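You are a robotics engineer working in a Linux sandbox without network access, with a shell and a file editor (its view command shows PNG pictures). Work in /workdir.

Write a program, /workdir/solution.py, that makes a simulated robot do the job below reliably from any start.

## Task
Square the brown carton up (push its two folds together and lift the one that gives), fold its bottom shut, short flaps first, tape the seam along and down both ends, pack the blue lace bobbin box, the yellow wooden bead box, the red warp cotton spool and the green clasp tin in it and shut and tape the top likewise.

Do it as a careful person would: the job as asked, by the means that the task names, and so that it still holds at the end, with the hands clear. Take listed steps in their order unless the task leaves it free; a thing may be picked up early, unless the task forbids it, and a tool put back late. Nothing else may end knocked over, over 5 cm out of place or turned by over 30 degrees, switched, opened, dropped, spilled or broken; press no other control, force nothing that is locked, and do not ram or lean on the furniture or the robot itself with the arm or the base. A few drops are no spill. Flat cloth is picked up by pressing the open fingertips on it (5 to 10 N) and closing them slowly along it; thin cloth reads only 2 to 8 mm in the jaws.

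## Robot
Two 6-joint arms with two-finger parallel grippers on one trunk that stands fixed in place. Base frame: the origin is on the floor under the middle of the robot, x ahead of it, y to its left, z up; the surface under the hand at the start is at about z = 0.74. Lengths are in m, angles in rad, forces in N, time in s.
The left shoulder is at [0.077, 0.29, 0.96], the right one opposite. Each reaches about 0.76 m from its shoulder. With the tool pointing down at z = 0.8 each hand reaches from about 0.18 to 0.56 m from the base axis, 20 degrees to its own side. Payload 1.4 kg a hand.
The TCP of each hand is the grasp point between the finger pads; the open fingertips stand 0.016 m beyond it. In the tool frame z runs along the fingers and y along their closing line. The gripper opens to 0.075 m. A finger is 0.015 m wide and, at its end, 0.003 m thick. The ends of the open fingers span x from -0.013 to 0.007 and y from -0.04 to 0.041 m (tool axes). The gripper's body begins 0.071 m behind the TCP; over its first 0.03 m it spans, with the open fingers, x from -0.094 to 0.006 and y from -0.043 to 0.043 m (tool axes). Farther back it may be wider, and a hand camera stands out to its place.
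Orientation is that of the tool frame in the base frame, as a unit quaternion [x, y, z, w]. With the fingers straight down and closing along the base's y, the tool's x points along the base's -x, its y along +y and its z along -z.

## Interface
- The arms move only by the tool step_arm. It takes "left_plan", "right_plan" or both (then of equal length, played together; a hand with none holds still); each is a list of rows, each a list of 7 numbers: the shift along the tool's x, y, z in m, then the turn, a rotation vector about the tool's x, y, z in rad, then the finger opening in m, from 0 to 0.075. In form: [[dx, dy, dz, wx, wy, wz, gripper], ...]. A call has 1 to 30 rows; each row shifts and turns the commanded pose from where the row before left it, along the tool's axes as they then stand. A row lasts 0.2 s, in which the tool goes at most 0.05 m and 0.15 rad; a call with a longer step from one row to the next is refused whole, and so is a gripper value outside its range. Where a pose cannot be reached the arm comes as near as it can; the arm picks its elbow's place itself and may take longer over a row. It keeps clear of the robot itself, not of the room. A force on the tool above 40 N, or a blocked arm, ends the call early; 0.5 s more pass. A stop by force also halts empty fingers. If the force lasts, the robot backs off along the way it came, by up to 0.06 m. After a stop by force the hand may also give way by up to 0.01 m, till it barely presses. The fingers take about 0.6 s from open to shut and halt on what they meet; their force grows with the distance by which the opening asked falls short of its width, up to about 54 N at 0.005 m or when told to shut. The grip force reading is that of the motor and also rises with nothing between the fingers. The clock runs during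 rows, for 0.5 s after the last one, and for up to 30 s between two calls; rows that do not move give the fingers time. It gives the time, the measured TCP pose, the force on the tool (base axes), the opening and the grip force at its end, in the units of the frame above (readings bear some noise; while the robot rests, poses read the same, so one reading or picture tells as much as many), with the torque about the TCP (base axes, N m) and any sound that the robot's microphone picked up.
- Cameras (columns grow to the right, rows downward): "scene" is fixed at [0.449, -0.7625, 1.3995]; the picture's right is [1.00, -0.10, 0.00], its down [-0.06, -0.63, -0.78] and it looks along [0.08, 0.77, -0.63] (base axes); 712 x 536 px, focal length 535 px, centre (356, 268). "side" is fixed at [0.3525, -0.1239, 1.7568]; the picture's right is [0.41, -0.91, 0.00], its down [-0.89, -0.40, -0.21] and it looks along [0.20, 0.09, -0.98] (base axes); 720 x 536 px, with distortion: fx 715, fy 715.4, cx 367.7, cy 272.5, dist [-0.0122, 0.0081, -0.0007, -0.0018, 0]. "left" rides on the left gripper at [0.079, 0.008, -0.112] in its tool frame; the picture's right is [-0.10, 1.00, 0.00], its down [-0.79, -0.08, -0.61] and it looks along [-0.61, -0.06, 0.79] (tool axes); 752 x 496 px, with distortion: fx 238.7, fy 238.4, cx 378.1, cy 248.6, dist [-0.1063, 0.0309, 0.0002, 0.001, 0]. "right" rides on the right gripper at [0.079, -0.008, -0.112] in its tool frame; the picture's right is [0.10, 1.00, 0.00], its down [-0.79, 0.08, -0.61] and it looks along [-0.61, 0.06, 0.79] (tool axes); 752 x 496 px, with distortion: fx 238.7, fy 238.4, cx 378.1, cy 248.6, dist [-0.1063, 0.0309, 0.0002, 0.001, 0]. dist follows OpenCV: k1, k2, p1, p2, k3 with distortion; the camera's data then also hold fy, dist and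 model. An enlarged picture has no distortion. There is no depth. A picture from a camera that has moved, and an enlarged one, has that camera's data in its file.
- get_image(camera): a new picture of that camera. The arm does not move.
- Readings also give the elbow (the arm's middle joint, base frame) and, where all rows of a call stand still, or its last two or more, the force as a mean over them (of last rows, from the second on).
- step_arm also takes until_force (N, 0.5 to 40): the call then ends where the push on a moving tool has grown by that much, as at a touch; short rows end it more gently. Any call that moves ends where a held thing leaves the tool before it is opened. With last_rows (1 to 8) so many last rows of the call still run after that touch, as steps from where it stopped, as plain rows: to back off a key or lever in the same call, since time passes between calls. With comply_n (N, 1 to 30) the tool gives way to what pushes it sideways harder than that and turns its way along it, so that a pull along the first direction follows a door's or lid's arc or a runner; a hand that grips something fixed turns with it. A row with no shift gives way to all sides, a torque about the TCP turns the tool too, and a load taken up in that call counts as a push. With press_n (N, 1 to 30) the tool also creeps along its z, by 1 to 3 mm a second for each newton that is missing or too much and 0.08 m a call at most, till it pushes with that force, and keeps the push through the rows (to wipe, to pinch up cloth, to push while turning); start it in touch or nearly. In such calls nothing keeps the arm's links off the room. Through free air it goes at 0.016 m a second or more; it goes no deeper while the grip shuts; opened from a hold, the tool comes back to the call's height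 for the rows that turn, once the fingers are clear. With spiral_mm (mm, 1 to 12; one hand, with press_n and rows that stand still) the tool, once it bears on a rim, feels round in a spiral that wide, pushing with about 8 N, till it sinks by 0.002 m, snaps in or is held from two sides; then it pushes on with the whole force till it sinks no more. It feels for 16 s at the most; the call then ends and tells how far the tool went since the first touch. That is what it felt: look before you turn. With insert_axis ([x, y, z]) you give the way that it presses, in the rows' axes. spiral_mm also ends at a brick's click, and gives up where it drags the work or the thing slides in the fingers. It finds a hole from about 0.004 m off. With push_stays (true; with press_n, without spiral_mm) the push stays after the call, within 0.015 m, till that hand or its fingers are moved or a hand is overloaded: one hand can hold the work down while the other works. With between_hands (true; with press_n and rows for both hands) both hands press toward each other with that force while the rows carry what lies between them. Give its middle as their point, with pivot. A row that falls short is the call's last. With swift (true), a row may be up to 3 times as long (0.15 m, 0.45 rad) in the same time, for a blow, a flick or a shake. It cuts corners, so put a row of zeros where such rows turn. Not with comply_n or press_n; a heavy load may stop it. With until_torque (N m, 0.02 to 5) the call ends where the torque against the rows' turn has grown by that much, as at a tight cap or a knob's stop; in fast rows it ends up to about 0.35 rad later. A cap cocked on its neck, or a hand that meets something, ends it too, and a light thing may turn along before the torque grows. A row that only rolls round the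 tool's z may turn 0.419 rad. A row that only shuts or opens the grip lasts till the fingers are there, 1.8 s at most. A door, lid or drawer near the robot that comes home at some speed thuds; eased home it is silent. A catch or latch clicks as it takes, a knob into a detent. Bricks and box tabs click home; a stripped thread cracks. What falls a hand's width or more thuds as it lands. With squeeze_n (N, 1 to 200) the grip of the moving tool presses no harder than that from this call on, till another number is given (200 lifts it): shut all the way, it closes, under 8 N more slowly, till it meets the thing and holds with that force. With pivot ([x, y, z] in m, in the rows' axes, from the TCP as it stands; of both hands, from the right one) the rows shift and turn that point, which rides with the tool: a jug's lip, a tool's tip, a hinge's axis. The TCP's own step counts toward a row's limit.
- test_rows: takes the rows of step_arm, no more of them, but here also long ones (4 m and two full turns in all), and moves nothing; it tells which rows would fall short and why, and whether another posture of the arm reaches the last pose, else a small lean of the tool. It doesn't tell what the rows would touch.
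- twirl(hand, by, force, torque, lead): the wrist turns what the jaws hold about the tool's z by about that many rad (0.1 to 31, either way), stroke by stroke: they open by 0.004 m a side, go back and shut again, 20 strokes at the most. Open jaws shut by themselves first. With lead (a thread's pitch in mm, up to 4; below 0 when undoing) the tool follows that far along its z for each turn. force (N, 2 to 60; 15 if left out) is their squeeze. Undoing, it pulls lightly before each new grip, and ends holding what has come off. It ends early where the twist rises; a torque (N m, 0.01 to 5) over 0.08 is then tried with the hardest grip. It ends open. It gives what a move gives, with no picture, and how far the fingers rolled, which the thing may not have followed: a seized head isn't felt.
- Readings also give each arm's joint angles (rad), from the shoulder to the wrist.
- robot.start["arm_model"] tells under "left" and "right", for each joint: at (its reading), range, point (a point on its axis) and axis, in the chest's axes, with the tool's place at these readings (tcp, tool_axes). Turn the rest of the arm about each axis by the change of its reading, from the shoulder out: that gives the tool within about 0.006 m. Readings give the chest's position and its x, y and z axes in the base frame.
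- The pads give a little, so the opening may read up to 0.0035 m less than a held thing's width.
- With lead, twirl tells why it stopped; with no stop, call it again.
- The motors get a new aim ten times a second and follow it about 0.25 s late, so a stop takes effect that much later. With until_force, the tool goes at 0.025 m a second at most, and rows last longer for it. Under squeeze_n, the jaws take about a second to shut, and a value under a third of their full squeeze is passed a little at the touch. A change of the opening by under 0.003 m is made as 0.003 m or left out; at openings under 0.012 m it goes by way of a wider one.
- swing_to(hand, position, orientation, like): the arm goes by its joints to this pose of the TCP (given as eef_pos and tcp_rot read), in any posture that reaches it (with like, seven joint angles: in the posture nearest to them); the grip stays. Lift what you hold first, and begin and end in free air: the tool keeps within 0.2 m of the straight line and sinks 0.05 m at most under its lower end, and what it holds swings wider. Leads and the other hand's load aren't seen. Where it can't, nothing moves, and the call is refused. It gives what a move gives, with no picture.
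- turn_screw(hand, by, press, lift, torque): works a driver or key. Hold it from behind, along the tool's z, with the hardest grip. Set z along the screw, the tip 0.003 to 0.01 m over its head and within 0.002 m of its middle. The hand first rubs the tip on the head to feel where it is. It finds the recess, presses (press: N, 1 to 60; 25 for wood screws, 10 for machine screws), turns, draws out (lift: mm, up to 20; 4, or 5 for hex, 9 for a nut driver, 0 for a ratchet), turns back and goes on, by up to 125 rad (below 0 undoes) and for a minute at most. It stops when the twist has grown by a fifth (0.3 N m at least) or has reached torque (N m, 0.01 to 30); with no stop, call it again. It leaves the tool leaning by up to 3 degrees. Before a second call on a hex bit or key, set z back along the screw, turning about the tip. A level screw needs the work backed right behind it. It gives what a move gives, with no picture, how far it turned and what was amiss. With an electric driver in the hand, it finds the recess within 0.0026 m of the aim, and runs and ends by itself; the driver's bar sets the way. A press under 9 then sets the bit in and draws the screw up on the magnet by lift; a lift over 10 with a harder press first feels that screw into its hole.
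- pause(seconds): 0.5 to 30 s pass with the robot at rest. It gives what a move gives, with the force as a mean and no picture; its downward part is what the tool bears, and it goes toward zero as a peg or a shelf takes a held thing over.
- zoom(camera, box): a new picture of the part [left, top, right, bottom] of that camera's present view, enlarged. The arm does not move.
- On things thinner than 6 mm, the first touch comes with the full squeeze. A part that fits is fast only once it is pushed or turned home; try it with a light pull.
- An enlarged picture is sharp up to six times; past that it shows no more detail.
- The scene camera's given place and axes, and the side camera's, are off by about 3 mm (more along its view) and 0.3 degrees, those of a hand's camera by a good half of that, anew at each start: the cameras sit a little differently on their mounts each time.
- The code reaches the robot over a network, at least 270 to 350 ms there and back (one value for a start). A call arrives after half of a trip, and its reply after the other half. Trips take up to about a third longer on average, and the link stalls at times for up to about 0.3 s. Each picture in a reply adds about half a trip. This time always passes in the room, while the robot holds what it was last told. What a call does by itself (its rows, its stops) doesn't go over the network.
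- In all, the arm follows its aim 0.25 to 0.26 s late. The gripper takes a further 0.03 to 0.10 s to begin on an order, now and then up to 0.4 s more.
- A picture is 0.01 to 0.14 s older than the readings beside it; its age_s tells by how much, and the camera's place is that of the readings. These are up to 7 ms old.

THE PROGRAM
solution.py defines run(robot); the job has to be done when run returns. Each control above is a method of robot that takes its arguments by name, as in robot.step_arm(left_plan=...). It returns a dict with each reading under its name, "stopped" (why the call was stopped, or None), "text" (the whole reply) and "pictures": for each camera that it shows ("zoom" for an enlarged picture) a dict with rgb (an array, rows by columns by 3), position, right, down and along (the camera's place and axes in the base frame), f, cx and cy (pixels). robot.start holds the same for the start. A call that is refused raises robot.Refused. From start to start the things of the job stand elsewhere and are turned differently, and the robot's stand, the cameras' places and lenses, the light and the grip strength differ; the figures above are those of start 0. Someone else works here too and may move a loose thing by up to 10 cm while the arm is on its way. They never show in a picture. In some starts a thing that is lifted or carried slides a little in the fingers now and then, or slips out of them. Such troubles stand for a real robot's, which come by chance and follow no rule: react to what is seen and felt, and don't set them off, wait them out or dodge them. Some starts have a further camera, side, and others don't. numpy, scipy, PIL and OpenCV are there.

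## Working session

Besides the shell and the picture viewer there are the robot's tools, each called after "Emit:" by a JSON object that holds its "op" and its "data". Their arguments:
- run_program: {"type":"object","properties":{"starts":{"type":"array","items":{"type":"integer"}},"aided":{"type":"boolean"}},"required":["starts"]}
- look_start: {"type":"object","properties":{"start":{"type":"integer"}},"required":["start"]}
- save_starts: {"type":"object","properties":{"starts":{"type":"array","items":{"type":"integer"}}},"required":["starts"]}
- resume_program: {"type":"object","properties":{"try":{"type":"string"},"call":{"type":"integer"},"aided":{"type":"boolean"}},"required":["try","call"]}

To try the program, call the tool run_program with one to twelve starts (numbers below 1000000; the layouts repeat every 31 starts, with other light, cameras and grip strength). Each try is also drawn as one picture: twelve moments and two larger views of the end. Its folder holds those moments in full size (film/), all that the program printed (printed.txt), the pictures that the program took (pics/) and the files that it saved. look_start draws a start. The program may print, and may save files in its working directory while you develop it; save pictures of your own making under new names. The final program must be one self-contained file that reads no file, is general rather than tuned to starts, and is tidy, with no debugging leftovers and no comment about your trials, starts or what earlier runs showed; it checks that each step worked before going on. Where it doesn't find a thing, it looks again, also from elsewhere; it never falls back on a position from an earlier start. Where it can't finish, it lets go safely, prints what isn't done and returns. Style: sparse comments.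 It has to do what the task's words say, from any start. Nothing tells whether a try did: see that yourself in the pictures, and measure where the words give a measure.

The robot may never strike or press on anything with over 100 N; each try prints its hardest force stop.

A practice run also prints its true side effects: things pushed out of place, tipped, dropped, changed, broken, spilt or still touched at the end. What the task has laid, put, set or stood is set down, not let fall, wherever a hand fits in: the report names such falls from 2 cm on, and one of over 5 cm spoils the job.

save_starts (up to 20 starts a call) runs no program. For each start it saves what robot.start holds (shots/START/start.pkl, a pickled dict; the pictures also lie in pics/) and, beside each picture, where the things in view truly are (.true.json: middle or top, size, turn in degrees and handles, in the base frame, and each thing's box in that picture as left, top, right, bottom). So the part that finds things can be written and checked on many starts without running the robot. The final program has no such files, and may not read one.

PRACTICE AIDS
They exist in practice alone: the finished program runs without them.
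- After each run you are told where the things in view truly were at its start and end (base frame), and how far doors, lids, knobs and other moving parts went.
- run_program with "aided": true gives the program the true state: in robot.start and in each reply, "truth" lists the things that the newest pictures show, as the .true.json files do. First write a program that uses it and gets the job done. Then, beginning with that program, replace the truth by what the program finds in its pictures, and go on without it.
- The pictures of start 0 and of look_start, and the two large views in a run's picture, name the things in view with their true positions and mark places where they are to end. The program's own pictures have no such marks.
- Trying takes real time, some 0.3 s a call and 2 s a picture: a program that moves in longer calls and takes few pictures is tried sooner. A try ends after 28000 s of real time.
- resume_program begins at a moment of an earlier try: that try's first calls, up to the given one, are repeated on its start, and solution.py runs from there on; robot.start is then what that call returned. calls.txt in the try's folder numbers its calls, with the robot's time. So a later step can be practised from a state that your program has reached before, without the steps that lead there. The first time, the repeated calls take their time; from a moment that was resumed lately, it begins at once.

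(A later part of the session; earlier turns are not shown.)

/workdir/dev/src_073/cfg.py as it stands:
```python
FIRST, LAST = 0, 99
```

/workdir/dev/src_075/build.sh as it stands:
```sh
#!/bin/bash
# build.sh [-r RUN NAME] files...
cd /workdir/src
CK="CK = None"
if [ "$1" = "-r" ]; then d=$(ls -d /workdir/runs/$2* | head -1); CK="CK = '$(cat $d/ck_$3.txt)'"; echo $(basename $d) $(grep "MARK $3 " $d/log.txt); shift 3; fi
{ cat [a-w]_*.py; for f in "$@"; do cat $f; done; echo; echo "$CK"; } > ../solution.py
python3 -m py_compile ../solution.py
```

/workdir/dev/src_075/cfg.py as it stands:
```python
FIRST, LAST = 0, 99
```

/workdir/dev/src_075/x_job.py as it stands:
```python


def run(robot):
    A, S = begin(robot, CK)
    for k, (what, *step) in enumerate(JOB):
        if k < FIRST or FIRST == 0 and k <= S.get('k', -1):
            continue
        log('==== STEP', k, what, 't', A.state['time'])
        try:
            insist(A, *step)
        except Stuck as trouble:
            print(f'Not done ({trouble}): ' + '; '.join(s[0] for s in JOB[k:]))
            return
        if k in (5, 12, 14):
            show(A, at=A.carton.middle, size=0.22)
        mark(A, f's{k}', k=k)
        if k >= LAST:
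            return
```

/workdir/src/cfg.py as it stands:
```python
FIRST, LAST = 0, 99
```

```bash
cd /workdir/src; cat g_square.py h_fold.py i_tape.py
```

```text
# ---------------------------------------------------------------- squaring

def squaring_place(A):
    """Before the right shoulder, and clear of the leaflet."""
    places = [on_table((0.45 - d, -0.17 + 0.8 * d, rad(3))) for d in np.linspace(0, 0.04, 5)]
    return max(places, key=lambda place: min([0.025] + [clear_of_box(outline_points('carton', place), *box) for box in A.leaflet]))


def see_flat(A):
    step_back(A, whereabouts(A, 'carton').p)
    spot(A, 'carton', *HANDS, *A.fixed)


def reach_flat(A, grip, **poses):
    go(A, room(A), grip, **poses)
    before = A.things['carton']
    if not spot(A, 'carton', *HANDS, *A.fixed):
        raise Trouble('the flat carton has moved')
    A.things['carton'] = before


def drag(A, goal):
    """Slides the flat carton under two fingertips."""
    start = A.things['carton']
    across = heading(np.pi / 2 + start.yaw - start.toward(goal, 0.5).yaw)
    spots = {h: start.inv()(start.p - SIDE[h] * 0.095 * across + 0.009 * UP) for h in HANDS}

    def pose(h, place, lift=0.0, over=0.0):
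        out = unit((place(spots[h]) - shoulder(h)) * (1, 1, 0))
        beyond = over * unit(goal(spots[h]) - start(spots[h]))
        return tip_pose(place(spots[h]) + lift * UP + beyond, mix(-UP, out, leans[h]), -out)

    leans = {h: rad(10) for h in HANDS}
    for h in HANDS:
        while leans[h] < rad(40) and margin(h, [pose(h, p, lift) for p in (start, goal) for lift in (0, 0.06)]) < rad(8):
            leans[h] += rad(4)

    reach_flat(A, {h: 0 for h in HANDS}, **{h: pose(h, start, 0.05) for h in HANDS})
    A.move(*[pose(h, start, 0.002) for h in HANDS])
    A.move(*[[pose(h, start)] * 5 + [pose(h, start.toward(goal, k / 4)) for k in range(1, 5)] + [pose(h, goal, 0, 0.012)]
             for h in HANDS], step=0.009, press_n=7)
    A.move(*[pose(h, goal, 0.06) for h in HANDS])
    for h in HANDS:
        A.reset(h)
    A.things['carton'] = goal


def square(A):
    """The left hand stops the left fold, the right hand pushes the right one and lifts it over."""
    flat = A.things['carton']
    v, u = flat.R[:, 0], -flat.R[:, 1]
    origin = flat.p - 0.07 * u
    fold_error = 0.0

    def blocker(gap, lift=0.0, tilt=27, push=0.0):
        pose = tip_pose(origin - (gap + 0.103) * u + (lift + 0.001) * UP, mix(-UP, u, rad(tilt)), -v)
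        return leaning('left', pose, push * (u - 0.3 * UP))

    def lifter(angle, lean=0, push=0.0, down=0.0, lift=0.0, gap=0.0):
        fold = origin + (0.1 + gap + fold_error) * u + (0.006 + lift) * UP + 0.14 * mix(u, UP, rad(angle))
        z = mix(-UP, u, rad(lean))
        pose = tip_pose(fold + 0.011 * z + 0.0142 * mix(u, UP, rad(lean)), z, u)
        return leaning('right', pose, -push * u - down * UP, fold)

    def squeeze(*rows):
        A.move([blocker(0.01, -0.003, push=0.65 * f) for _, _, f in rows], [lifter(*row) for row in rows], step=0.012, turn=0.05)
        return np.linalg.norm(A.read('right')((-0.013, 0, 0.01)) - A.read('left')((0, 0, TIP)))

    reach_flat(A, {'left': 0, 'right': 0.045}, left=blocker(0.012, 0.05), right=lifter(2, lift=0.05, gap=0.012))
    A.feel(left=blocker(0.012), right=lifter(2, gap=0.012))
    for lean in -10, -14, -7:
        A.move(blocker(0.012, -0.003), lifter(2, lean, gap=0.012, lift=0.003))
        A.move(right=lifter(2, lean, gap=-0.038 - fold_error, lift=0.003), step=0.008, rest=1)
        fold_error += (A.read('right').p - lifter(2, lean).p) @ u
        shut = squeeze((2, lean, 7), (2, lean, 15), (3, lean, 20))
        closer = shut - squeeze((7, lean, 23), (7, lean - 6, 23), (8, lean + 4, 23), (16, lean, 21), (26, lean, 17), (36, lean, 11))
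        log('   closer', fold_error, closer)
        if 0.002 < closer < 0.03:
            break
        if closer > 0.03:
            raise Trouble('the fold slipped from the finger')
        squeeze((26, lean, 10), (14, lean, 10), (4, lean, 8), (3, lean, 0))
        A.move(blocker(0.022, 0.002), lifter(2, lean, gap=0.02, lift=0.01), step=0.012)
    else:
        raise Trouble('the carton does not open')
    squeeze((45, -5, 7))
    plan = (55, -3, 6, 1), (65, 2, 5.5, 3), (75, 8, 5, 6), (85, 12, 4.5, 8)
    A.move(blocker(0.012, -0.002, 36), [lifter(*row) for row in plan], step=0.015)
    A.move([blocker(0.05, 0.03, 40), blocker(0.13, 0.2, 20)], step=0.04)
    plan = (95, 15, 3.5, 9), (105, 18, 2.5, 9), (115, 20, 1.5, 9), (125, 20, 1, 8), (134, 20, 1, 9)
    A.move(right=[lifter(*row) for row in plan], step=0.012)
    A.pause(4)
    plan = (130, 5), (115, 5), (100, 4), (90, 2)
    A.move(right=[lifter(a, 20, 1, down) for a, down in plan] + [lifter(85, lift=0.06, gap=0.02)], step=0.015)
    del A.things['carton']
    A.carton = Carton(Pose(origin + fold_error * u - 0.05 * v + 0.0715 * UP, frame(-v, UP)))


# ---------------------------------------------------------------- folding the flaps

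def taping_place(A):
    """Near the robot, but with the end that the left hand presses on well inside the table's edge."""
    places = [on_table((0.425 + d, -0.145 + 0.7 * d, rad(46 + 75 * d))) for d in np.linspace(0, 0.04, 5)]
    return max(places, key=lambda place: min(A.inland(place((0, 0.075, 0)))[0], 0.04))


def short_pose(box, hand, angle, gap=0.003, push=0.0, arm=0.043, opening=0.065):
    """The inner fingertip behind a short flap at that angle; the outer finger hangs outside the end wall."""
    s = -SIDE[hand]
    R = frame((np.tan(rad(30)), -s * np.tan(rad(20)), -1), -heading(rad(-10 * s)))
    flap = Pose((0, s * 0.1015, -0.003), rot((1, 0, 0), s * rad(angle)))
    tip = flap((0.015, s * gap, arm))
    pose = box * Pose(tip + s * R[:, 1] * opening / 2, R).back(TIP)
    return leaning(hand, pose, (box * flap).R @ (0, -s * push, 0), box(tip))


def spread(A):
    """Bends both short flaps outward, out of the way of the packing hand."""
    at = lambda h, *a, **k: short_pose(A.carton.pose, h, *a, **k)
    bend = lambda h, a, f: leaning(h, at(h, a, -0.003, -f, 0.052), -SIDE[h] * 3 * np.sin(rad(-a)) ** 2 * A.carton.pose.R[:, 1])
    approach(A, {h: 0.065 for h in HANDS}, **{h: at(h, 0, -0.028, arm=0.095) for h in HANDS})
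    plan = (0, 0), (-10, 2.2), (-20, 3.5), (-35, 3.2), (-50, 3), (-70, 3), (-90, 3), (-60, 2), (-90, 3)
    A.move(*[[at(h, 0, -0.028, arm=0.052)] + [bend(h, a, f) for a, f in plan] for h in HANDS], step=0.012, rest=4)
    A.move(*[[at(h, a, -0.003, arm=0.052) for a in (-70, -45)] + [at(h, -20, -0.01, arm=0.095)] for h in HANDS], step=0.02)
    A.carton.upper[2:] = rad(-40)


def fold_short(A, most):
    """Creases each short flap against its end wall, and with both in the fingers brings the carton to the taping place."""
    box, goal = A.carton.pose, A.carton.resting(A.taping, 0)
    at = lambda h, *a, **k: short_pose(box, h, *a, **k)
    pinch = 0.043 * np.sin(rad(most)) + 0.0042
    shut = lambda h, place: short_pose(place, h, most, 0.0015, opening=pinch)
    plan = (0, 0), (10, 2.5), (20, 4.2), (30, 3.8), (45, 3.5), (60, 3.2), (75, 3.2), (90, 3.3), (115, 3.5)
    against = [max(0, f * np.cos(rad(a))) for a, f in plan]
    if A.carton.upper[2:].min() < rad(-20):
        approach(A, {h: 0.065 for h in HANDS}, **{h: at(h, 0, 0.088, arm=0.02) for h in HANDS})
        A.move(*[[at(h, 0, 0.03, 1, 0.025), at(h, 0, push=2.5), at(h, 20, push=3.5), at(h, 35, push=3.5)] for h in HANDS], step=0.012)
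        A.move(at('left', 0, 0.03), [at('right', 0, 0.03), at('right', 0, 0.03, arm=-0.012)], step=0.02)
        A.carton.upper[2:] = 0
    else:
        approach(A, {h: 0.065 for h in HANDS}, left=at('left', 0, 0.03), right=at('right', 0, 0.03, arm=-0.012))
    A.move([at('left', a, push=f) for a, f in plan], [at('right', 0, push=f, arm=-0.012) for f in against], step=0.01)
    A.move(shut('left', box), at('right', 0, 0.02), grip={'left': pinch}, step=0.02, rest=3, squeeze_n=10, loose=True)
    A.move([leaning('left', shut('left', box), -f * box.R[:, 1]) for f in against], [at('right', a, push=f) for a, f in plan],
           step=0.01, loose=True)
    A.move(right=shut('right', box), grip={'right': pinch}, step=0.02, rest=3, squeeze_n=10, loose=True)
    A.carton, A.carton.upper[2:] = goal, rad(90)
    A.move(*[[shut(h, box.toward(goal.pose, k / 4)) for k in range(5)] for h in HANDS], step=0.01, rest=8, loose=True)
    box = goal.pose
    A.move(*[[at(h, a) for a in (115, 90, 70)] + [at(h, 70).back(0.05)] for h in HANDS], grip={h: 0.065 for h in HANDS},
           step=0.02, squeeze_n=200)


def long_pose(box, hand, angle, gap=0.004, push=0.0, arm=0.053, aside=0.0):
    """The shut fingertips behind a long flap at that angle: the left hand has the far flap, the right hand the near one."""
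    s = -SIDE[hand]
    inward, across, roll = rad({'left': (40, -55, 160), 'right': (40, 20, 75)}[hand])
    flap = Pose((s * 0.0715, 0, 0), rot((0, 1, 0), -s * rad(angle)))
    pose = box * tip_pose(flap((s * gap, 0.02, arm)), (-s * np.tan(inward), np.tan(across), -1), heading(roll))
    return leaning(hand, pose, (box * flap).R @ (-s * push, 0, 0) - s * aside * box.R[:, 0])


def fold_long(A):
    box = A.carton.pose
    at = lambda h, *a, **k: long_pose(box, h, *a, **k)
    plan = (0, 0), (10, 3.5), (20, 6), (30, 5.5), (45, 5), (60, 4.5), (75, 4.5), (90, 7)
    against = [f * np.cos(rad(a)) for a, f in plan]
    brace = lambda f: at('left', 0, push=f, arm=-0.006)
    approach(A, {h: 0 for h in HANDS}, left=at('left', 0, 0.03, arm=0), right=at('right', 0, 0.03))
    A.move([brace(f) for f in against[:2]], [at('right', a, push=f) for a, f in plan[:2]], step=0.01)
    # The flap can catch on the corner of a short one, and then needs a firmer push.
    for force, free in (6, 0.1305), (10, 0.12), (14, 0):
        A.move(brace(force), at('right', 25, push=force), step=0.01, rest=1)
        span = (A.read('left')((0, 0, TIP)) - A.read('right')((0, 0, TIP))) @ box.R[:, 0]
        log('   span', force, round(span, 4))
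        if span < free:
            break
    A.move([brace(f) for f in against[3:]], [at('right', a, push=f) for a, f in plan[3:]], step=0.01)
    A.move([at('left', 0, 0.02, arm=0), at('left', 0, 0.02)], at('right', 90, push=9, arm=0.045), step=0.02)
    A.move([at('left', a, push=f) for a, f in plan], [at('right', 90, push=9, arm=0.045, aside=0.6 * f) for f in against], step=0.01)
    A.pause(2)
    log('   long tips', [box.inv()(A.read(h)((0, 0, TIP))) for h in HANDS])
    A.move(*[[at(h, a) for a in (90, 65, 40)] + [at(h, 30, 0.03)] for h in HANDS], step=0.015)
    A.carton.upper[:2] = rad(51)
    A.doubts = A.carton.variants([0, 1], 0)


# ---------------------------------------------------------------- taping

def gun_grip(back, tilt, side):
    return Pose((-back, 0.033, -0.007), frame((np.sin(tilt), 0, -np.cos(tilt)), (side, 0, 0)))


WORK_GRIP = gun_grip(0.19, rad(25), 1)
HANDLE = 0.024
GUN_READY = on_table((0.43, -0.53, rad(58)))
GUN_BALLS = np.array([(-0.105, 0.058, 0, 0.059), (0, 0, 0, 0.03), (-0.04, 0.02, 0, 0.035), (-0.27, 0.033, 0, 0.022)])


def shift_gun(A, goal):
    ends = [(p * GUN_MIDDLE).shifted(up * UP) for p in (whereabouts(A, 'gun'), goal) for up in (0, 0.03)]
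    grips = [gun_grip(0.22, rad(tilt), -1) for tilt in range(0, 50, 5)]
    grip = max(grips, key=lambda g: min(margin('right', [p * g for p in ends]), rad(8)))
    pose = take(A, 'right', 'gun', HANDLE, ends[0] * grip, 0.05)
    start = A.things['gun']
    A.home = A.home or start
    way = [start.toward(goal, k / 4) * start.inv() * pose for k in range(5)]
    A.move(right=[p.shifted(0.028 * UP) for p in way], step=0.02)
    set_down(A, 'right', way[-1])
    A.things['gun'] = goal
    spot(A, 'gun', 'right')


def hub_in_view(A):
    """The outline of the held gun's red hub in the hand camera's picture."""
    view, = A.look('right')
    red = Paint(2, 13, 0.33).covers(cv2.blur(view.rgb, (5, 5)) / view.grey).astype(np.uint8)
    inside = view.project((A.read('right') * WORK_GRIP.inv())([(-0.118, 0.058, 0.026)]))[0]
    blobs = [cv2.convexHull(c) for c in cv2.findContours(red, cv2.RETR_EXTERNAL, cv2.CHAIN_APPROX_SIMPLE)[0]]
    if not blobs:
        raise Trouble('the tape gun is not seen in the hand')
    return max(blobs, key=lambda blob: cv2.pointPolygonTest(blob, tuple(inside), True)).astype(np.float32)


def check_seat(A, seat):
    hub = hub_in_view(A)
    shared = cv2.intersectConvexConvex(hub, seat)[0] / max(cv2.contourArea(hub), cv2.contourArea(seat), 1)
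    log('   seat', round(shared, 3), cv2.contourArea(hub))
    if shared < 0.93:
        raise Trouble('the tape gun has slid in the fingers')


def ready_gun(A, taken=()):
    """Moves the gun if it lies in the way, or so that the hand cannot take it for taping."""
    grip = whereabouts(A, 'gun') * GUN_MIDDLE * WORK_GRIP
    points = outline_points('gun', A.things['gun'])
    if margin('right', [grip, grip.back(0.075)]) < rad(12) or any(clear_of_box(points, *box) < 0.01 for box in taken):
        shift_gun(A, free_place(A, 'gun', GUN_READY, 0.02, taken))


def take_gun(A):
    ready_gun(A)
    pose = take(A, 'right', 'gun', HANDLE, A.things['gun'] * GUN_MIDDLE * WORK_GRIP, 0.05)
    A.home = A.home or A.things['gun']
    seat = hub_in_view(A)
    A.load['right'] = placed(WORK_GRIP.inv(), GUN_BALLS)
    A.move(right=pose.shifted(0.15 * UP))
    check_seat(A, seat)
    return seat


def lay_gun(A):
    pose = A.held['right'][2]
    go(A, room(A, 'gun'), right=pose.shifted(0.12 * UP))
    A.move(right=pose.shifted(0.04 * UP))
    set_down(A, 'right', pose)


def gun_pose(roller, along, lean):
    """The gun upright over its roller, its handle leaning back from the way it goes."""
    down, side = -mix(UP, along, rad(lean)), np.cross(UP, along)
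    return Pose(roller, np.column_stack([down, np.cross(side, down), side]))


def taper(box, y, z, lean, force=(0, 0), x=0.0):
    roller = box((x, y, z))
    gun = gun_pose(roller, box.R[:, 1], lean)
    return leaning('right', leaning('right', gun * WORK_GRIP, 5.3 * UP, gun((-0.11, 0.05, 0))), box.R @ (0, *force), roller)


def hold_pose(box, z, y=0.075, force=0.0, against=0.0):
    return leaning('left', box * tip_pose((0, y, z), (0, -np.tan(rad(42)), -1), (0, 1, 0)), -force * UP - against * box.R[:, 1])


def keep_pose(box, z, force=0.0, y=0.04):
    return leaning('left', box * tip_pose((0.05, y, z), (-1, -0.9, -1), (0, 1, 0)), -force * UP)


def tape(A):
    """The left hand holds the flaps down; the gun goes up one end, along the seam and down the other end."""
    def felt(axis, expected):
        """The gun's track, shifted by how far from the expected place its roller bears."""
        roller = track.inv()((A.read('right') * WORK_GRIP.inv()).p)
        log('   felt', axis, round(roller[axis] - expected, 4))
        return track.shifted(np.clip(roller[axis] - expected, -0.008, 0.008) * track.R[:, axis])

    box = track = A.carton.pose
    at = lambda *a, **k: taper(track, *a, **k)
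    hold = lambda against: hold_pose(box, 0.006, force=16, against=against)
    seat = take_gun(A)
    approach(A, {'left': 0.06}, left=hold_pose(box, 0.08))
    A.move(left=hold_pose(box, 0.045), step=0.012)
    A.move(left=[hold_pose(box, z, force=f) for z, f in ((0.035, 3), (0.02, 7), (0.006, 14))], step=0.008)
    A.carton.upper[:2] = np.pi / 2
    go(A, room(A, 'gun'), right=at(-0.17, -0.04, 0, x=-0.03))
    check_seat(A, seat)
    A.move([hold(0), hold(0), hold(5)], [at(-0.135, -0.062, 0), at(-0.115, -0.062, 0), at(-0.115, -0.062, 0, (7, 0))], step=0.008, rest=4)
    where(A)
    track = felt(1, -0.11)
    A.move(right=[at(-0.115, z, 0, (7, 1)) for z in (-0.055, -0.02)], step=0.004)
    A.move([hold(5), hold(4), hold(3), hold(1), hold(0)], [at(-0.115, -0.01, 0, (7, 1))]
           + [at(-0.103 - 0.012 * np.cos(a), 0.003 + 0.011 * np.sin(a), 5, (6 - 5 * np.sin(a), -9 * np.sin(a))) for a in rad([0, 30, 60, 90])]
           + [at(-0.075, 0.013, 7, (0.5, -10))], step=0.008)
    track = felt(2, 0.016)
    A.move(right=at(-0.02, 0.013, 10, (0.5, -10)), step=0.008)
    where(A)
    A.move(left=[hold_pose(box, 0.006, force=3), hold_pose(box, 0.03, 0.08)], step=0.012)
    A.move(left=keep_pose(box, 0.03), grip={'left': 0})
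    A.move(left=[keep_pose(box, 0.005), keep_pose(box, 0.003, 12)], step=0.008)
    A.move(right=[at(0.04, 0.013, 15, (0.5, -9.5)), at(0.09, 0.013, 20, (0.5, -8)), at(0.108, 0.013, 25, (0, -2)), at(0.13, 0.008, 35),
                  at(0.13, -0.015, 58)], step=0.009)
    A.move(right=[at(0.113, -0.015, 58), at(0.113, -0.015, 58, (-4, 0)), at(0.113, -0.06, 58, (-4, -0.5))], step=0.008)
    where(A)
    A.heard = ''
    for lean in 42, 36, 31, 26:
        A.move(right=at(0.113, -0.06, lean, (-3, 0)), step=0.008)
        if 'snap' in A.heard:
            break
    A.move([keep_pose(box, 0.003, 6), keep_pose(box, 0.005), keep_pose(box, 0.05).back(0.05)],
           [at(0.14, -0.055, 40), at(0.15, 0, 30), at(0.13, 0.06, 20)], step=0.015)
    rest(A, 'left')
    lay_gun(A)
```

```bash
cd /workdir/src; cat j_turn.py k_pack.py l_job.py
```

```text
# ---------------------------------------------------------------- moving the carton

STANDING = on_table((0.44, -0.13, rad(22)))
TURNING = on_table((0.44, -0.1, rad(-3)))
PACKING = on_table((0.44, -0.19, rad(7)))


def stand_up(A):
    """Lifts the lying carton by the upper flap of its near end and sets it down on its far end."""
    lying, goal = A.carton.pose, A.carton.resting(STANDING, 0)
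    edge = Pose(lying((0.0715, 0.03 + 0.07 * A.carton.skew, 0.07)), np.column_stack([-lying.R[:, 2], lying.R[:, 1], UP]))
    z = heading(rad(10))
    grip = edge * tip_pose((0.028, 0, 0), z, np.cross(z, UP)).turned((0, 1, 0), rad(35), (0, 0, 0))
    at = lambda ahead, up: grip.shifted(edge.R @ (ahead, 0, up))

    def hung(tilt):
        hinge = flat_pose((0.0715, 0.03, 0), 0).turned((0, 1, 0), -rad(tilt), (-0.073, 0, TABLE - goal.pose.p[2])).p
        return goal.pose * Pose(hinge - 0.058 * rot_y(rad(80))[:, 0], frame(rot_y(rad(80)) @ z, (0, -1, 0)))

    approach(A, {'right': 0.07}, right=at(-0.05, 0))
    A.move(right=at(0.008, 0), step=0.015)
    A.move(right=at(0.012, 0.025), step=0.008, grip={'right': 0}, rest=3)
    log('   flap', A.opening('right'))
    A.carton, A.doubts = goal, [A.carton]
    A.move(right=at(0.03, 0.1), step=0.02)
    above = hung(22).shifted(0.02 * UP)
    A.move(right=[A.cmd['right'].toward(above, 0.5).shifted(0.03 * UP), above], step=0.02)
    A.move(right=[hung(tilt) for tilt in (22, 15, 8, 0)], step=0.012, rest=1)
    A.jaws('right', 0.04)
    A.move(right=[eased('right', A.cmd['right'].shifted(d * UP)) for d in (0.03, 0.06)])


def carry(A, place, over=False):
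    """Takes the carton by its end walls between two fingertips. To turn it over, they roll a quarter turn; its weight may swing it on."""
    start = A.carton
    pivot = vec(0, 0, -0.02 if start.lower.max() > 1 else -0.05)
    goal = start.resting(place, 0 if over else start.tilt)
    first, last = Pose(start.pose(pivot), start.place.R), Pose(goal.pose(pivot), place.R)
    high = Pose((*last.p[:2], TABLE + 0.14), last.R)
    rolled = lambda axle, angle: axle * Pose((0, 0, 0), rot_y(angle))
    stages = [(first, start), (last, goal)] + [(rolled(axle, np.pi / 2), goal) for axle in (high, last) if over]

    def clamp(hand, stance, axle, gap=0.0, force=0.0):
        steep, slope, spin = stance
        inward = vec(0, SIDE[hand], 0)
        R = frame(mix(rot_y(slope)[:, 0], inward, steep), inward) @ rot_z(spin)
        corner = max((R @ (x, y, TIP) for x in (-0.013, 0.007) for y in (-0.003, 0.003)), key=inward.dot)
        contact = -(0.102 + gap - 0.0003 * force) * inward
        grip = axle * Pose(contact - corner, R)
        return leaning(hand, grip, axle.R @ inward * force, axle(contact)) if force else grip

    def stance_for(hand):
        boxes = [room(A, 'carton') + carton.panels() for _, carton in stages]

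        def cost(*stance):
            poses = [clamp(hand, stance, axle, 0.02) for axle, _ in stages]
            wishes = (stance[0] - 0.85) ** 2 + 0.3 * over * np.cos(stance[2]) ** 2 - 0.4 * margin(hand, poses)
            return wishes + sum(hardship(hand, pose, 0, b, 0.02) for pose, b in zip(poses, boxes))
        stance, price = cheapest(cost, (0.5, 1.15), (-0.2, 1.9), (-2, 4.5))
        log('   stance', hand, np.degrees(stance).round(), round(price, 2))
        return stance

    def hold(*axles, **options):
        A.move(*[[clamp(h, stances[h], axle, 0, 9) for axle in axles] for h in HANDS], step=0.012, turn=0.07, **options)

    stances = {h: stance_for(h) for h in HANDS}
    approach(A, {h: 0 for h in HANDS}, **{h: clamp(h, stances[h], first, 0.035) for h in HANDS})
    A.carton = goal
    A.move(*[[clamp(h, stances[h], first, *row) for row in ((0.004, 0), (0, 3), (0, 9))] for h in HANDS], step=0.01)
    end = Pose((*last.p[:2], first.p[2]), last.R)
    hold(*[first.toward(end, t).shifted(0.008 * UP) for t in np.linspace(0, 1, 5)])
    if over:
        A.doubts = [start.resting(place, tilt) for tilt in rad([90, 180, -90])]
        hold(*[rolled(high, angle) for angle in np.linspace(0, np.pi / 2, 6)], rest=8)
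        views = look_all(A)
        hanging = [Carton(rolled(high, tilt) * flat_pose(-pivot, 0), start.skew, start.upper, start.lower) for tilt in rad(np.arange(-90, 71, 20))]
        tilt = max((c.fitted(views, hanging=True) for c in hanging), key=lambda c: c.support).tilt
        true_box(A)
        A.carton = start.resting(place, 0 if tilt > -0.8 else -np.pi / 2)
        roll = np.clip(np.pi / 2 + A.carton.tilt - tilt, 0, rad(98))
        last = rolled(Pose((*high.p[:2], A.carton.pose(pivot)[2]), high.R), roll)
        hold(rolled(high, roll))
    hold(last.shifted(-0.002 * UP))
    A.move(*[[clamp(h, stances[h], last, *row) for row in ((0, 3), (0.004, 0), (0.035, 0))] for h in HANDS], step=0.008)


def bring(A, place, distance=0.025, degrees=8):
    """Sees to it that the opened carton stands at the place."""
    aim = numbers(place)
    for again in range(4):
        inspect(A)
        if A.carton.place.near(place, distance, degrees):
            return
        miss = numbers(A.carton.place) - numbers(place)
        aim -= bool(again) * np.clip(miss, (-0.01, -0.01, -0.08), (0.01, 0.01, 0.08))
        carry(A, on_table(aim))
    raise Trouble('the carton does not come to its place')


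def upend(A):
    for _ in range(4):
        inspect(A)
        if abs(A.carton.tilt) < 0.5:
            return
        if A.carton.place.near(TURNING, 0.07, 20):
            stand_up(A)
        else:
            carry(A, TURNING)
    raise Trouble('the carton does not stand up')


def change_ends(A):
    A.carton.upper = rad([87, 87, 95, 95])
    A.carton = A.carton.other_end()


def turn_over(A):
    for _ in range(8):
        inspect(A)
        if abs(A.carton.tilt) < 0.5:
            return
        carry(A, TURNING, A.carton.place.near(TURNING, 0.05, 8))
    raise Trouble('the carton does not turn over')


# ---------------------------------------------------------------- packing

STAGE = on_table((0.405, 0.055, rad(8)))
FLOOR = -0.099
# Where in the carton each item is lowered, and how far it is then slid along the seam.
SLOTS = dict(zip(ITEMS, ((0.012, 0.015, 0), (-0.014, 0.046, 0.011), (-0.012, -0.022, 0.015), (-0.004, -0.063, 0))))


def contents(A, *without):
    return [bounds(A.carton.pose * pose, SHAPES[name]) for name, pose in A.packed.items() if name not in without]


def plan_pack(A, name):
    """The right hand's grip that suits both the item where it lies and a free place in the carton."""
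    length, width, height = ITEMS[name][1]
    *wish, slide = SLOTS[name]
    outside = room(A, name, 'carton') + A.carton.panels()[:8]
    inside = A.carton.panels()[:8] + contents(A)
    opening = min(OPEN, width + 0.024)
    corners = item_shape(name)
    rim = np.column_stack([np.vstack([corners, (corners + np.roll(corners, 2, axis=0)) / 2]), np.zeros(2 * len(corners))])

    def way(spin, pitch, depth, along, lean, x, y, swing):
        start = A.things[name].turned(UP, spin if name in ROUND else np.pi * round(spin / np.pi))
        grip = item_grip(name, pitch, depth, along * (length - width))
        slot = A.carton.pose * flat_pose((x, y, FLOOR), np.copysign(np.pi / 2, y) + swing)
        end = slot.turned(slot.R[:, 0], lean)
        return slot, start * grip, end.shifted((slot.p[2] - end(corners)[:, 2].min()) * UP) * grip

    def cost(spin, pitch, depth, along, lean, x, y, swing):
        slot, pick, put = way(spin, pitch, depth, along, lean, x, y, swing)
        wishes = (0.018 - depth) / 0.02, along / 2, lean / 0.4, (x - wish[0]) / 0.03, (y - wish[1]) / 0.03, swing / 0.5
        gap = min(clear_of_box(placed(slot, rim), *box) for box in inside)
        return (np.square(wishes).sum() + max(0, 1 - gap / 0.012) ** 2
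                + sum(hardship('right', pose, opening, outside, 0.012) for pose in (pick, pick.back(0.075)))
                + hardship('right', put.shifted(slide * A.carton.pose.R[:, 1]), width + 0.004, inside, 0.008))

    x, price = cheapest(cost, (-np.pi, np.pi), (-0.55, 0.65), (0.01, 0.02), (-0.8, 0.8), (-0.2, 0.2), (-0.03, 0.03), (-0.07, 0.07), (-0.3, 0.3))
    log('   pack', name, np.degrees(x[[0, 1, 4, 7]]).round(), x[[2, 3, 5, 6]], round(price, 2))
    return price, *way(*x), opening


def over_carton(A, pose):
    return eased('right', A.carton.pose * pose.shifted(0.195 * UP), rad(3))


def find_packed(A, name, *guesses):
    """Looks for the item on the carton's floor, and notes its place if it is there."""
    def coloured(fit):
        outline = views[1].project(A.carton.pose(slot(fit.x)(item_shape(name))))
        inside = cv2.fillConvexPoly(np.zeros(views[1].rgb.shape[:2], np.uint8), cv2.convexHull(np.rint(outline).astype(np.int32)), 1)
        return ITEMS[name][0].covers(views[1].rgb[inside > 0] / views[1].grey).sum() > 0.025 * inside.sum()

    slot = lambda x: flat_pose((*x[:2], FLOOR), x[2])
    views = look_all(A)
    carton = A.carton.fitted(views)
    A.carton = carton if carton.support > 0.45 else A.carton
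    hiding = [pose(CUBE * half) for pose, half in A.carton.panels()[:8] + contents(A, name)]
    parts = lambda x: [(s, paint, hiding) for s, paint, _ in moved(A.carton.pose * slot(x), SHAPES[name])]
    anywhere = np.mgrid[-0.04:0.04:4j, -0.07:0.07:5j, 0:2.4:1j if name in ROUND else 4j].reshape(3, -1).T
    for tries, enough in ([numbers(g) for g in guesses], 0.35), (anywhere, 0.45):
        fits = [Fit(views, parts, x, (0.012, 0.012, 1e-3 if name in ROUND else 0.2)).solve(24) for x in tries]
        fit = max(filter(coloured, fits), key=lambda f: f.support, default=None)
        if fit:
            log('   packed', name, fit.x, round(fit.support, 2), int(fit.hits.sum()), true_of(A, name))
        if fit and fit.support > enough:
            A.packed[name] = slot(fit.x)
            return True
    return False


def shove(A, name, pose):
    """Pushes an item against the far wall, to leave room for the fingers beside it."""
    x, y, _ = pose.p
    half = ITEMS[name][1][1] / 2

    def at(x, height):
        return A.carton.pose * tip_pose((x, y, FLOOR + height), (0.1 + 4.5 * x, 0.15, -1), (0, -1, 0))

    near, far = x - half - 0.014, 0.0685 - 2 * half - 0.001
    A.move(right=at(near, 0.06), grip={'right': 0})
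    A.move(right=at(near, 0.012), step=0.015)
    A.move(right=[at(far, 0.012), at(far - 0.008, 0.012), at(0, 0.06)], step=0.01)
    return flat_pose((0.068 - half, y, FLOOR), np.pi / 2)


def pack(A, name):
    width = ITEMS[name][1][1]
    bring(A, PACKING, 0.035, 12)
    if name not in A.things:
        rest(A, 'left')
        go(A, room(A), right=over_carton(A, flat_pose((0, -0.02, FLOOR), np.pi / 2) * item_grip(name, 0.2, 0.015)))
        if find_packed(A, name):
            return
        seek(A, name)
    stage = free_place(A, name, STAGE, 0.02)
    if np.linalg.norm(A.things[name].p - stage.p) > 0.04 or plan_pack(A, name)[0] > 1:
        shift_item(A, name, {h: stage for h in HANDS})
    rest(A, 'left')
    price, slot, pick, put, opening = plan_pack(A, name)
    if price > 2.5 or np.linalg.norm(A.things[name].p - stage.p) > 0.06:
        raise Trouble(f'the {name} lies awkwardly')
    slot, put = [A.carton.pose.inv() * pose for pose in (slot, put)]
    pick = take(A, 'right', name, width, pick, opening)
    A.load['right'] = item_balls(name, pick.inv() * A.things[name])
    A.move(right=eased('right', pick.shifted(0.09 * UP), rad(3)))
    A.carton = approach(A, None, right=over_carton(A, put))
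    box, slide = A.carton.pose, vec(0, SLOTS[name][2], 0)
    del A.things[name]
    A.move(right=[over_carton(A, put), box * put.shifted(0.05 * UP)], step=0.02)
    A.move(right=box * put.shifted(0.014 * UP), step=0.012)
    error = np.clip(A.read('right').p - A.cmd['right'].p, -0.004, 0.004)
    log('   lowering', error)
    A.move(right=[(box * put.shifted(d)).shifted(-0.7 * error) for d in (0, slide)], step=0.007, rest=1)
    del A.held['right']
    A.load['right'], slot = NOTHING, slot.shifted(slide)
    A.jaws('right', width + 0.006)
    A.move(right=box * put.shifted(slide).back(0.04), step=0.015)
    if not A.packed:
        slot = shove(A, name, slot)
    A.move(right=[eased('right', box * put.shifted(0.1 * UP), rad(3)), over_carton(A, put)])
    A.jaws('right', OPEN)
    if not find_packed(A, name, slot):
        raise Trouble(f'the {name} is not seen in the carton')


# ---------------------------------------------------------------- the job

WORKPLACE = [(on_table((0.44, -0.2, 0)), (0.18, 0.185, 0.1)), (on_table((0.42, 0, 0)), (0.16, 0.03, 0.1)),
             (on_table((0.395, 0, 0)), (0.135, 0.085, 0.1))]


def get_ready(A):
    A.calibrate(A.survey())
    A.squaring, A.taping = squaring_place(A), taping_place(A)
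    log('   places', numbers(A.squaring), numbers(A.taping))
    for name in SHAPES:
        whereabouts(A, name)


def clear_table(A):
    """Takes the tape gun and the items out of the carton's way."""
    def put_aside(A, name):
        points = outline_points(name, whereabouts(A, name))
        if any(clear_of_box(points, *box) < gap for boxes, gap in ((WORKPLACE, 0), (sweep, 0.012)) for box in boxes):
            wishes = {'left': on_table((0.47, 0.25, 0)), 'right': on_table((0.47, 0.1, 0))}
            shift_item(A, name, {h: free_place(A, name, wish, 0.033, sweep + WORKPLACE) for h, wish in wishes.items()})

    flat = whereabouts(A, 'carton')
    sweep = [bounds(flat.toward(A.squaring, t), SHAPES['carton']) for t in np.linspace(0.2, 1, 5)]
    insist(A, ready_gun, sweep)
    for name in sorted(ITEMS, key=lambda n: whereabouts(A, n).p[0] > 0.6):
        insist(A, put_aside, name)


def open_up(A):
    for _ in range(8):
        see_flat(A)
        start = A.things['carton']
        if start.near(A.squaring, 0.022, 7):
            return square(A)
        drag(A, on_table((*A.squaring.p[:2], start.yaw + np.clip(wrap(A.squaring.yaw - start.yaw), -0.6, 0.6))))
    raise Trouble('the flat carton does not come to its place')


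def shut(A, most):
    inspect(A)
    if A.carton.upper[:2].max() < rad(25):
        if not A.carton.place.near(A.taping, 0.11, 52):
            bring(A, A.taping)
        before = A.carton.upper.copy()
        fold_short(A, most)
        views = inspect(A)
        if not A.carton.short_flaps_down(views[0]):
            A.carton.upper = np.minimum(before, 0)
            raise Trouble('a short flap stays up')
    if not A.carton.place.near(A.taping, 0.03, 9):
        bring(A, A.taping, 0.03, 9)
    fold_long(A)
    inspect(A, 0.12)
    if A.carton.upper[:2].min() < rad(32):
        raise Trouble('a long flap stays up')


def seal(A):
    bring(A, A.taping, 0.025, 6.5)
    tape(A)
    views = inspect(A)
    near_end = watching('right', A.carton.pose((0, -0.1, -0.03)), 0.18, rad(54), rad(75))
    go(A, room(A), right=eased('right', near_end * flat_pose((0, 0, 0), rad(22))))
    depth = A.carton.taped(views + A.look('right'), 10)
    log('   taped', depth)
    if not (depth > 0.075).all():
        raise Trouble('the tape does not cover the seam and both ends')


def open_top(A):
    bring(A, PACKING, 0.018, 6)
    spread(A)
    A.doubts = A.carton.variants([2, 3], rad(-5))
    inspect(A, 0.15)
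    if A.carton.upper[2:].max() > rad(-16):
        raise Trouble('a short flap stands in the way')


def put_back(A):
    shift_gun(A, A.home)
    if not A.things['gun'].near(A.home, 0.03, 15):
        raise Trouble('the tape gun is not back in its place')
    rest(A, 'right')


def withdraw(A, hand):
    if hand in A.held:
        name, _, pose, _ = A.held[hand]
        rest(A, other(hand))
        A.move(**{hand: eased(hand, A.read(hand).back(0.03).shifted(0.06 * UP))})
        go(A, room(A, name), **{hand: eased(hand, pose.shifted(0.08 * UP))})
        set_down(A, hand, pose)
    A.load[hand] = NOTHING
    A.move(**{hand: A.read(hand)}, grip={hand: min(OPEN, A.opening(hand) + 0.008)}, squeeze_n=200)
    if A.read(hand).p[2] < TABLE + 0.3:
        A.move(**{hand: eased(hand, A.read(hand).back(0.06).shifted(0.02 * UP))}, step=0.02)
    A.reset(hand)


def let_go(A):
    """Draws both hands back and sets down what is held; an arm that finds no way is first swung to its side."""
    for h in sorted(HANDS, key=lambda h: h in A.held):
        for again in False, True:
            try:
                if again:
                    A.reset(h, tool(h, rad([-10, 5, 85, 65, 90, 0])))
                withdraw(A, h)
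                break
            except (Trouble, A.robot.Refused) as trouble:
                print(f'While letting go: {trouble}')
                log('!!LETGO', trouble)


def insist(A, step, *arguments):
    for _ in range(8):
        try:
            if A.held:
                raise Trouble('a hand cannot set its load down')
            return step(A, *arguments)
        except (Trouble, A.robot.Refused) as trouble:
            print(f'Setback: {trouble}')
            log('!!SETBACK', step.__name__, trouble)
            reason = trouble
            let_go(A)
    raise Stuck(reason)


JOB = [('find the things', get_ready),
       ('make room', clear_table),
       ('square the carton up', open_up),
       ('stand it bottom up', upend),
       ('fold the bottom shut', shut, 157),
       ('tape the bottom', seal),
       ('change ends', change_ends),
       ('turn the carton over', turn_over),
       ('open the top', open_top),
       *[(f'pack the {name}', pack, name) for name in ITEMS],
       ('fold the top shut', shut, 150),
       ('tape the top', seal),
       ('put the tape gun back', put_back)]
```

```bash
cd /workdir; ls runs | sed 's/_start/ /' | awk '$1>=68{a[$1]=a[$1]" "$2} END{for(k in a) print k, a[k]}' | sort; cat src/dev.py | head -120
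```

```text
068  24
069  24
070  0 1 2 3 4 5 7 8
071  1 10 11 12 13 14 15 3 4 5 6 9
072  10 16 17 18 19 20 21 22 23 24 5 9
073  16 17 25 26 27 28 29 30 35 37 41 54
074  41
# ---- dev only
import pickle, base64, zlib
np.set_printoptions(precision=4, suppress=True, linewidth=200)
LOG = open('log.txt', 'w')
REC = []


def log(*a):
    print(*a, file=LOG, flush=True)


class Proxy:
    def __init__(self, robot, n=0):
        self._r = robot
        self.n = n
        self.start = robot.start
        self.Refused = robot.Refused
        self.truth = {}; self.now = {}
        self._take(robot.start)

    def _take(self, r):
        t = r.get('truth')
        if t:
            t = t['things'] if isinstance(t, dict) else t
            self.now = {x['name']: x for x in t}
            self.truth.update(self.now)

    def __getattr__(self, name):
        f = getattr(self._r, name)
        def call(**kw):
            r = f(**kw)
            self.n += 1
            self._take(r)
            return r
        return call


_send = Arms.send


def send(self, track, **options):
    for h, t in track.items():
        ms = [margin(h, [actual(h, p, FAULT[h])]) for p in t]; m = min(ms)
        if m < 0.015:
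            k = int(np.argmin(ms))
            log('   !!MARGIN', h, round(np.degrees(m), 1), 'call', self.robot.n + 1, 'row', k, np.round(np.degrees(joints(h, t[k])[0])))
    n = max(map(len, track.values()))
    at = lambda h, k: actual(h, track[h][k], FAULT[h]) if h in track else self.cmd[h]
    apart = min((clear_of_balls(*[arm_balls(h, at(h, k), self.grip[h]) for h in HANDS]), k) for k in range(n))
    if apart[0] < 0.015:
        log('   !!APART', round(apart[0], 3), 'row', apart[1], 'of', n, 'call', self.robot.n + 1)
    aim = {h: actual(h, t[-1], FAULT[h]) for h, t in track.items()}
    try:
        return _send(self, track, **options)
    finally:
        report(self, track, aim)


def report(self, track, aim):
    REC.append((self.robot.n, {h: (c.p, c.R) for h, c in self.cmd.items()}, {k: v for k, v in self.state.items() if k != 'pictures'}))
    extra = [l[:110] for l in self.state['text'].split('\n') if not l.startswith(('time', 'left_', 'right_', 'chest', 'stops so')) and 'joints allow' not in l]
    for h in track:
        m = self.read(h)
        i = lambda v: ' '.join(f'{x:.0f}' for x in v)
        log(f"#{self.robot.n} t{self.state['time']:.0f} {h[0]} [{i(m.p * 1000)}] e[{i((m.p - aim[h].p) * 1000)}|"
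            f"{i(np.degrees(Rot.from_matrix(m.R @ aim[h].R.T).as_rotvec()))}] F[{i(self.force(h))}] o{self.opening(h) * 1000:.1f}", extra or '')
        extra = None


Arms.send = send


def show(arms, cam='scene', at=None, size=0.2):
    r = arms.robot
    if at is not None:
        c = CAMS[cam]
        q = np.array([c['right'], c['down'], c['along']]) @ (np.asarray(at) - c['position'])
        x, y, w = c['cx'] + c['f'] * q[0] / q[2], c['cy'] + c['f'] * q[1] / q[2], c['f'] * size / q[2]
        H, W = c['shape']
        x, y = np.clip(x, w, W - w), np.clip(y, 0.75 * w, H - 0.75 * w)
        r.zoom(camera=cam, box=[int(x - w), int(y - 0.75 * w), int(x + w), int(y + 0.75 * w)])
    else:
        r.get_image(camera=cam)
    th = getattr(r, 'now', {})
    short = lambda n: ''.join(w[0] for w in n.split()[2:4])
    log(f'   PIC{r.n}', ' '.join(f"{short(n)}={t['now']:.0f}" for n, t in sorted(th.items()) if 'now' in t and 'carton' in n),
        *[f"{n[-6:]}{t['centre']} {t.get('yaw', '')} {t.get('tilt', '')}" for n, t in sorted(th.items()) if n in ('brown carton', 'red tape gun')])
    return th


CAMS = {}


def truth(A):
    t = A.robot.truth
    if 'brown carton left wall' in t and 'brown carton right wall' in t:
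        l, r = [vec(*t[f'brown carton {n} wall']['centre']) for n in HANDS]
        short = lambda n: ''.join(w[0] for w in n.split()[2:4])
        log('   TRUE ', (l + r) / 2, round(np.degrees(bearing(l - r)) - 90), ' '.join(f"{short(n)}={x['now']:.0f}" for n, x in sorted(t.items()) if 'now' in x and 'carton' in n))


def begin(robot, packed=None):
    """Returns the robot and a dict of saved variables."""
    if packed is None:
        arms = Robot(Proxy(robot))
        for k, c in robot.start['pictures'].items():
            CAMS[k] = {**{a: b for a, b in c.items() if a != 'rgb'}, 'shape': c['rgb'].shape[:2]}
        return arms, {}
    n, state, cams, truth, saved = loads(zlib.decompress(base64.b64decode(packed)))
    arms = Robot.__new__(Robot)
    arms.carton = None; arms.heard = ''; arms.held = {}; arms.packed = {}; arms.doubts = []; arms.home = None; arms.table = None
    arms.__dict__.update(state); FAULT.update(state['fault'])
    arms.robot, arms.state = Proxy(robot, n), robot.start
    if arms.carton: c = arms.carton; arms.carton = Carton(c.pose, c.skew, c.upper, c.lower)
    arms.robot.truth = truth
    CAMS.update(cams)
    return arms, saved


def dumps(x):
```

```bash
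cd /workdir/src; ./build.sh dev.py x_job.py cfg.py
```

```text
(no output)
```

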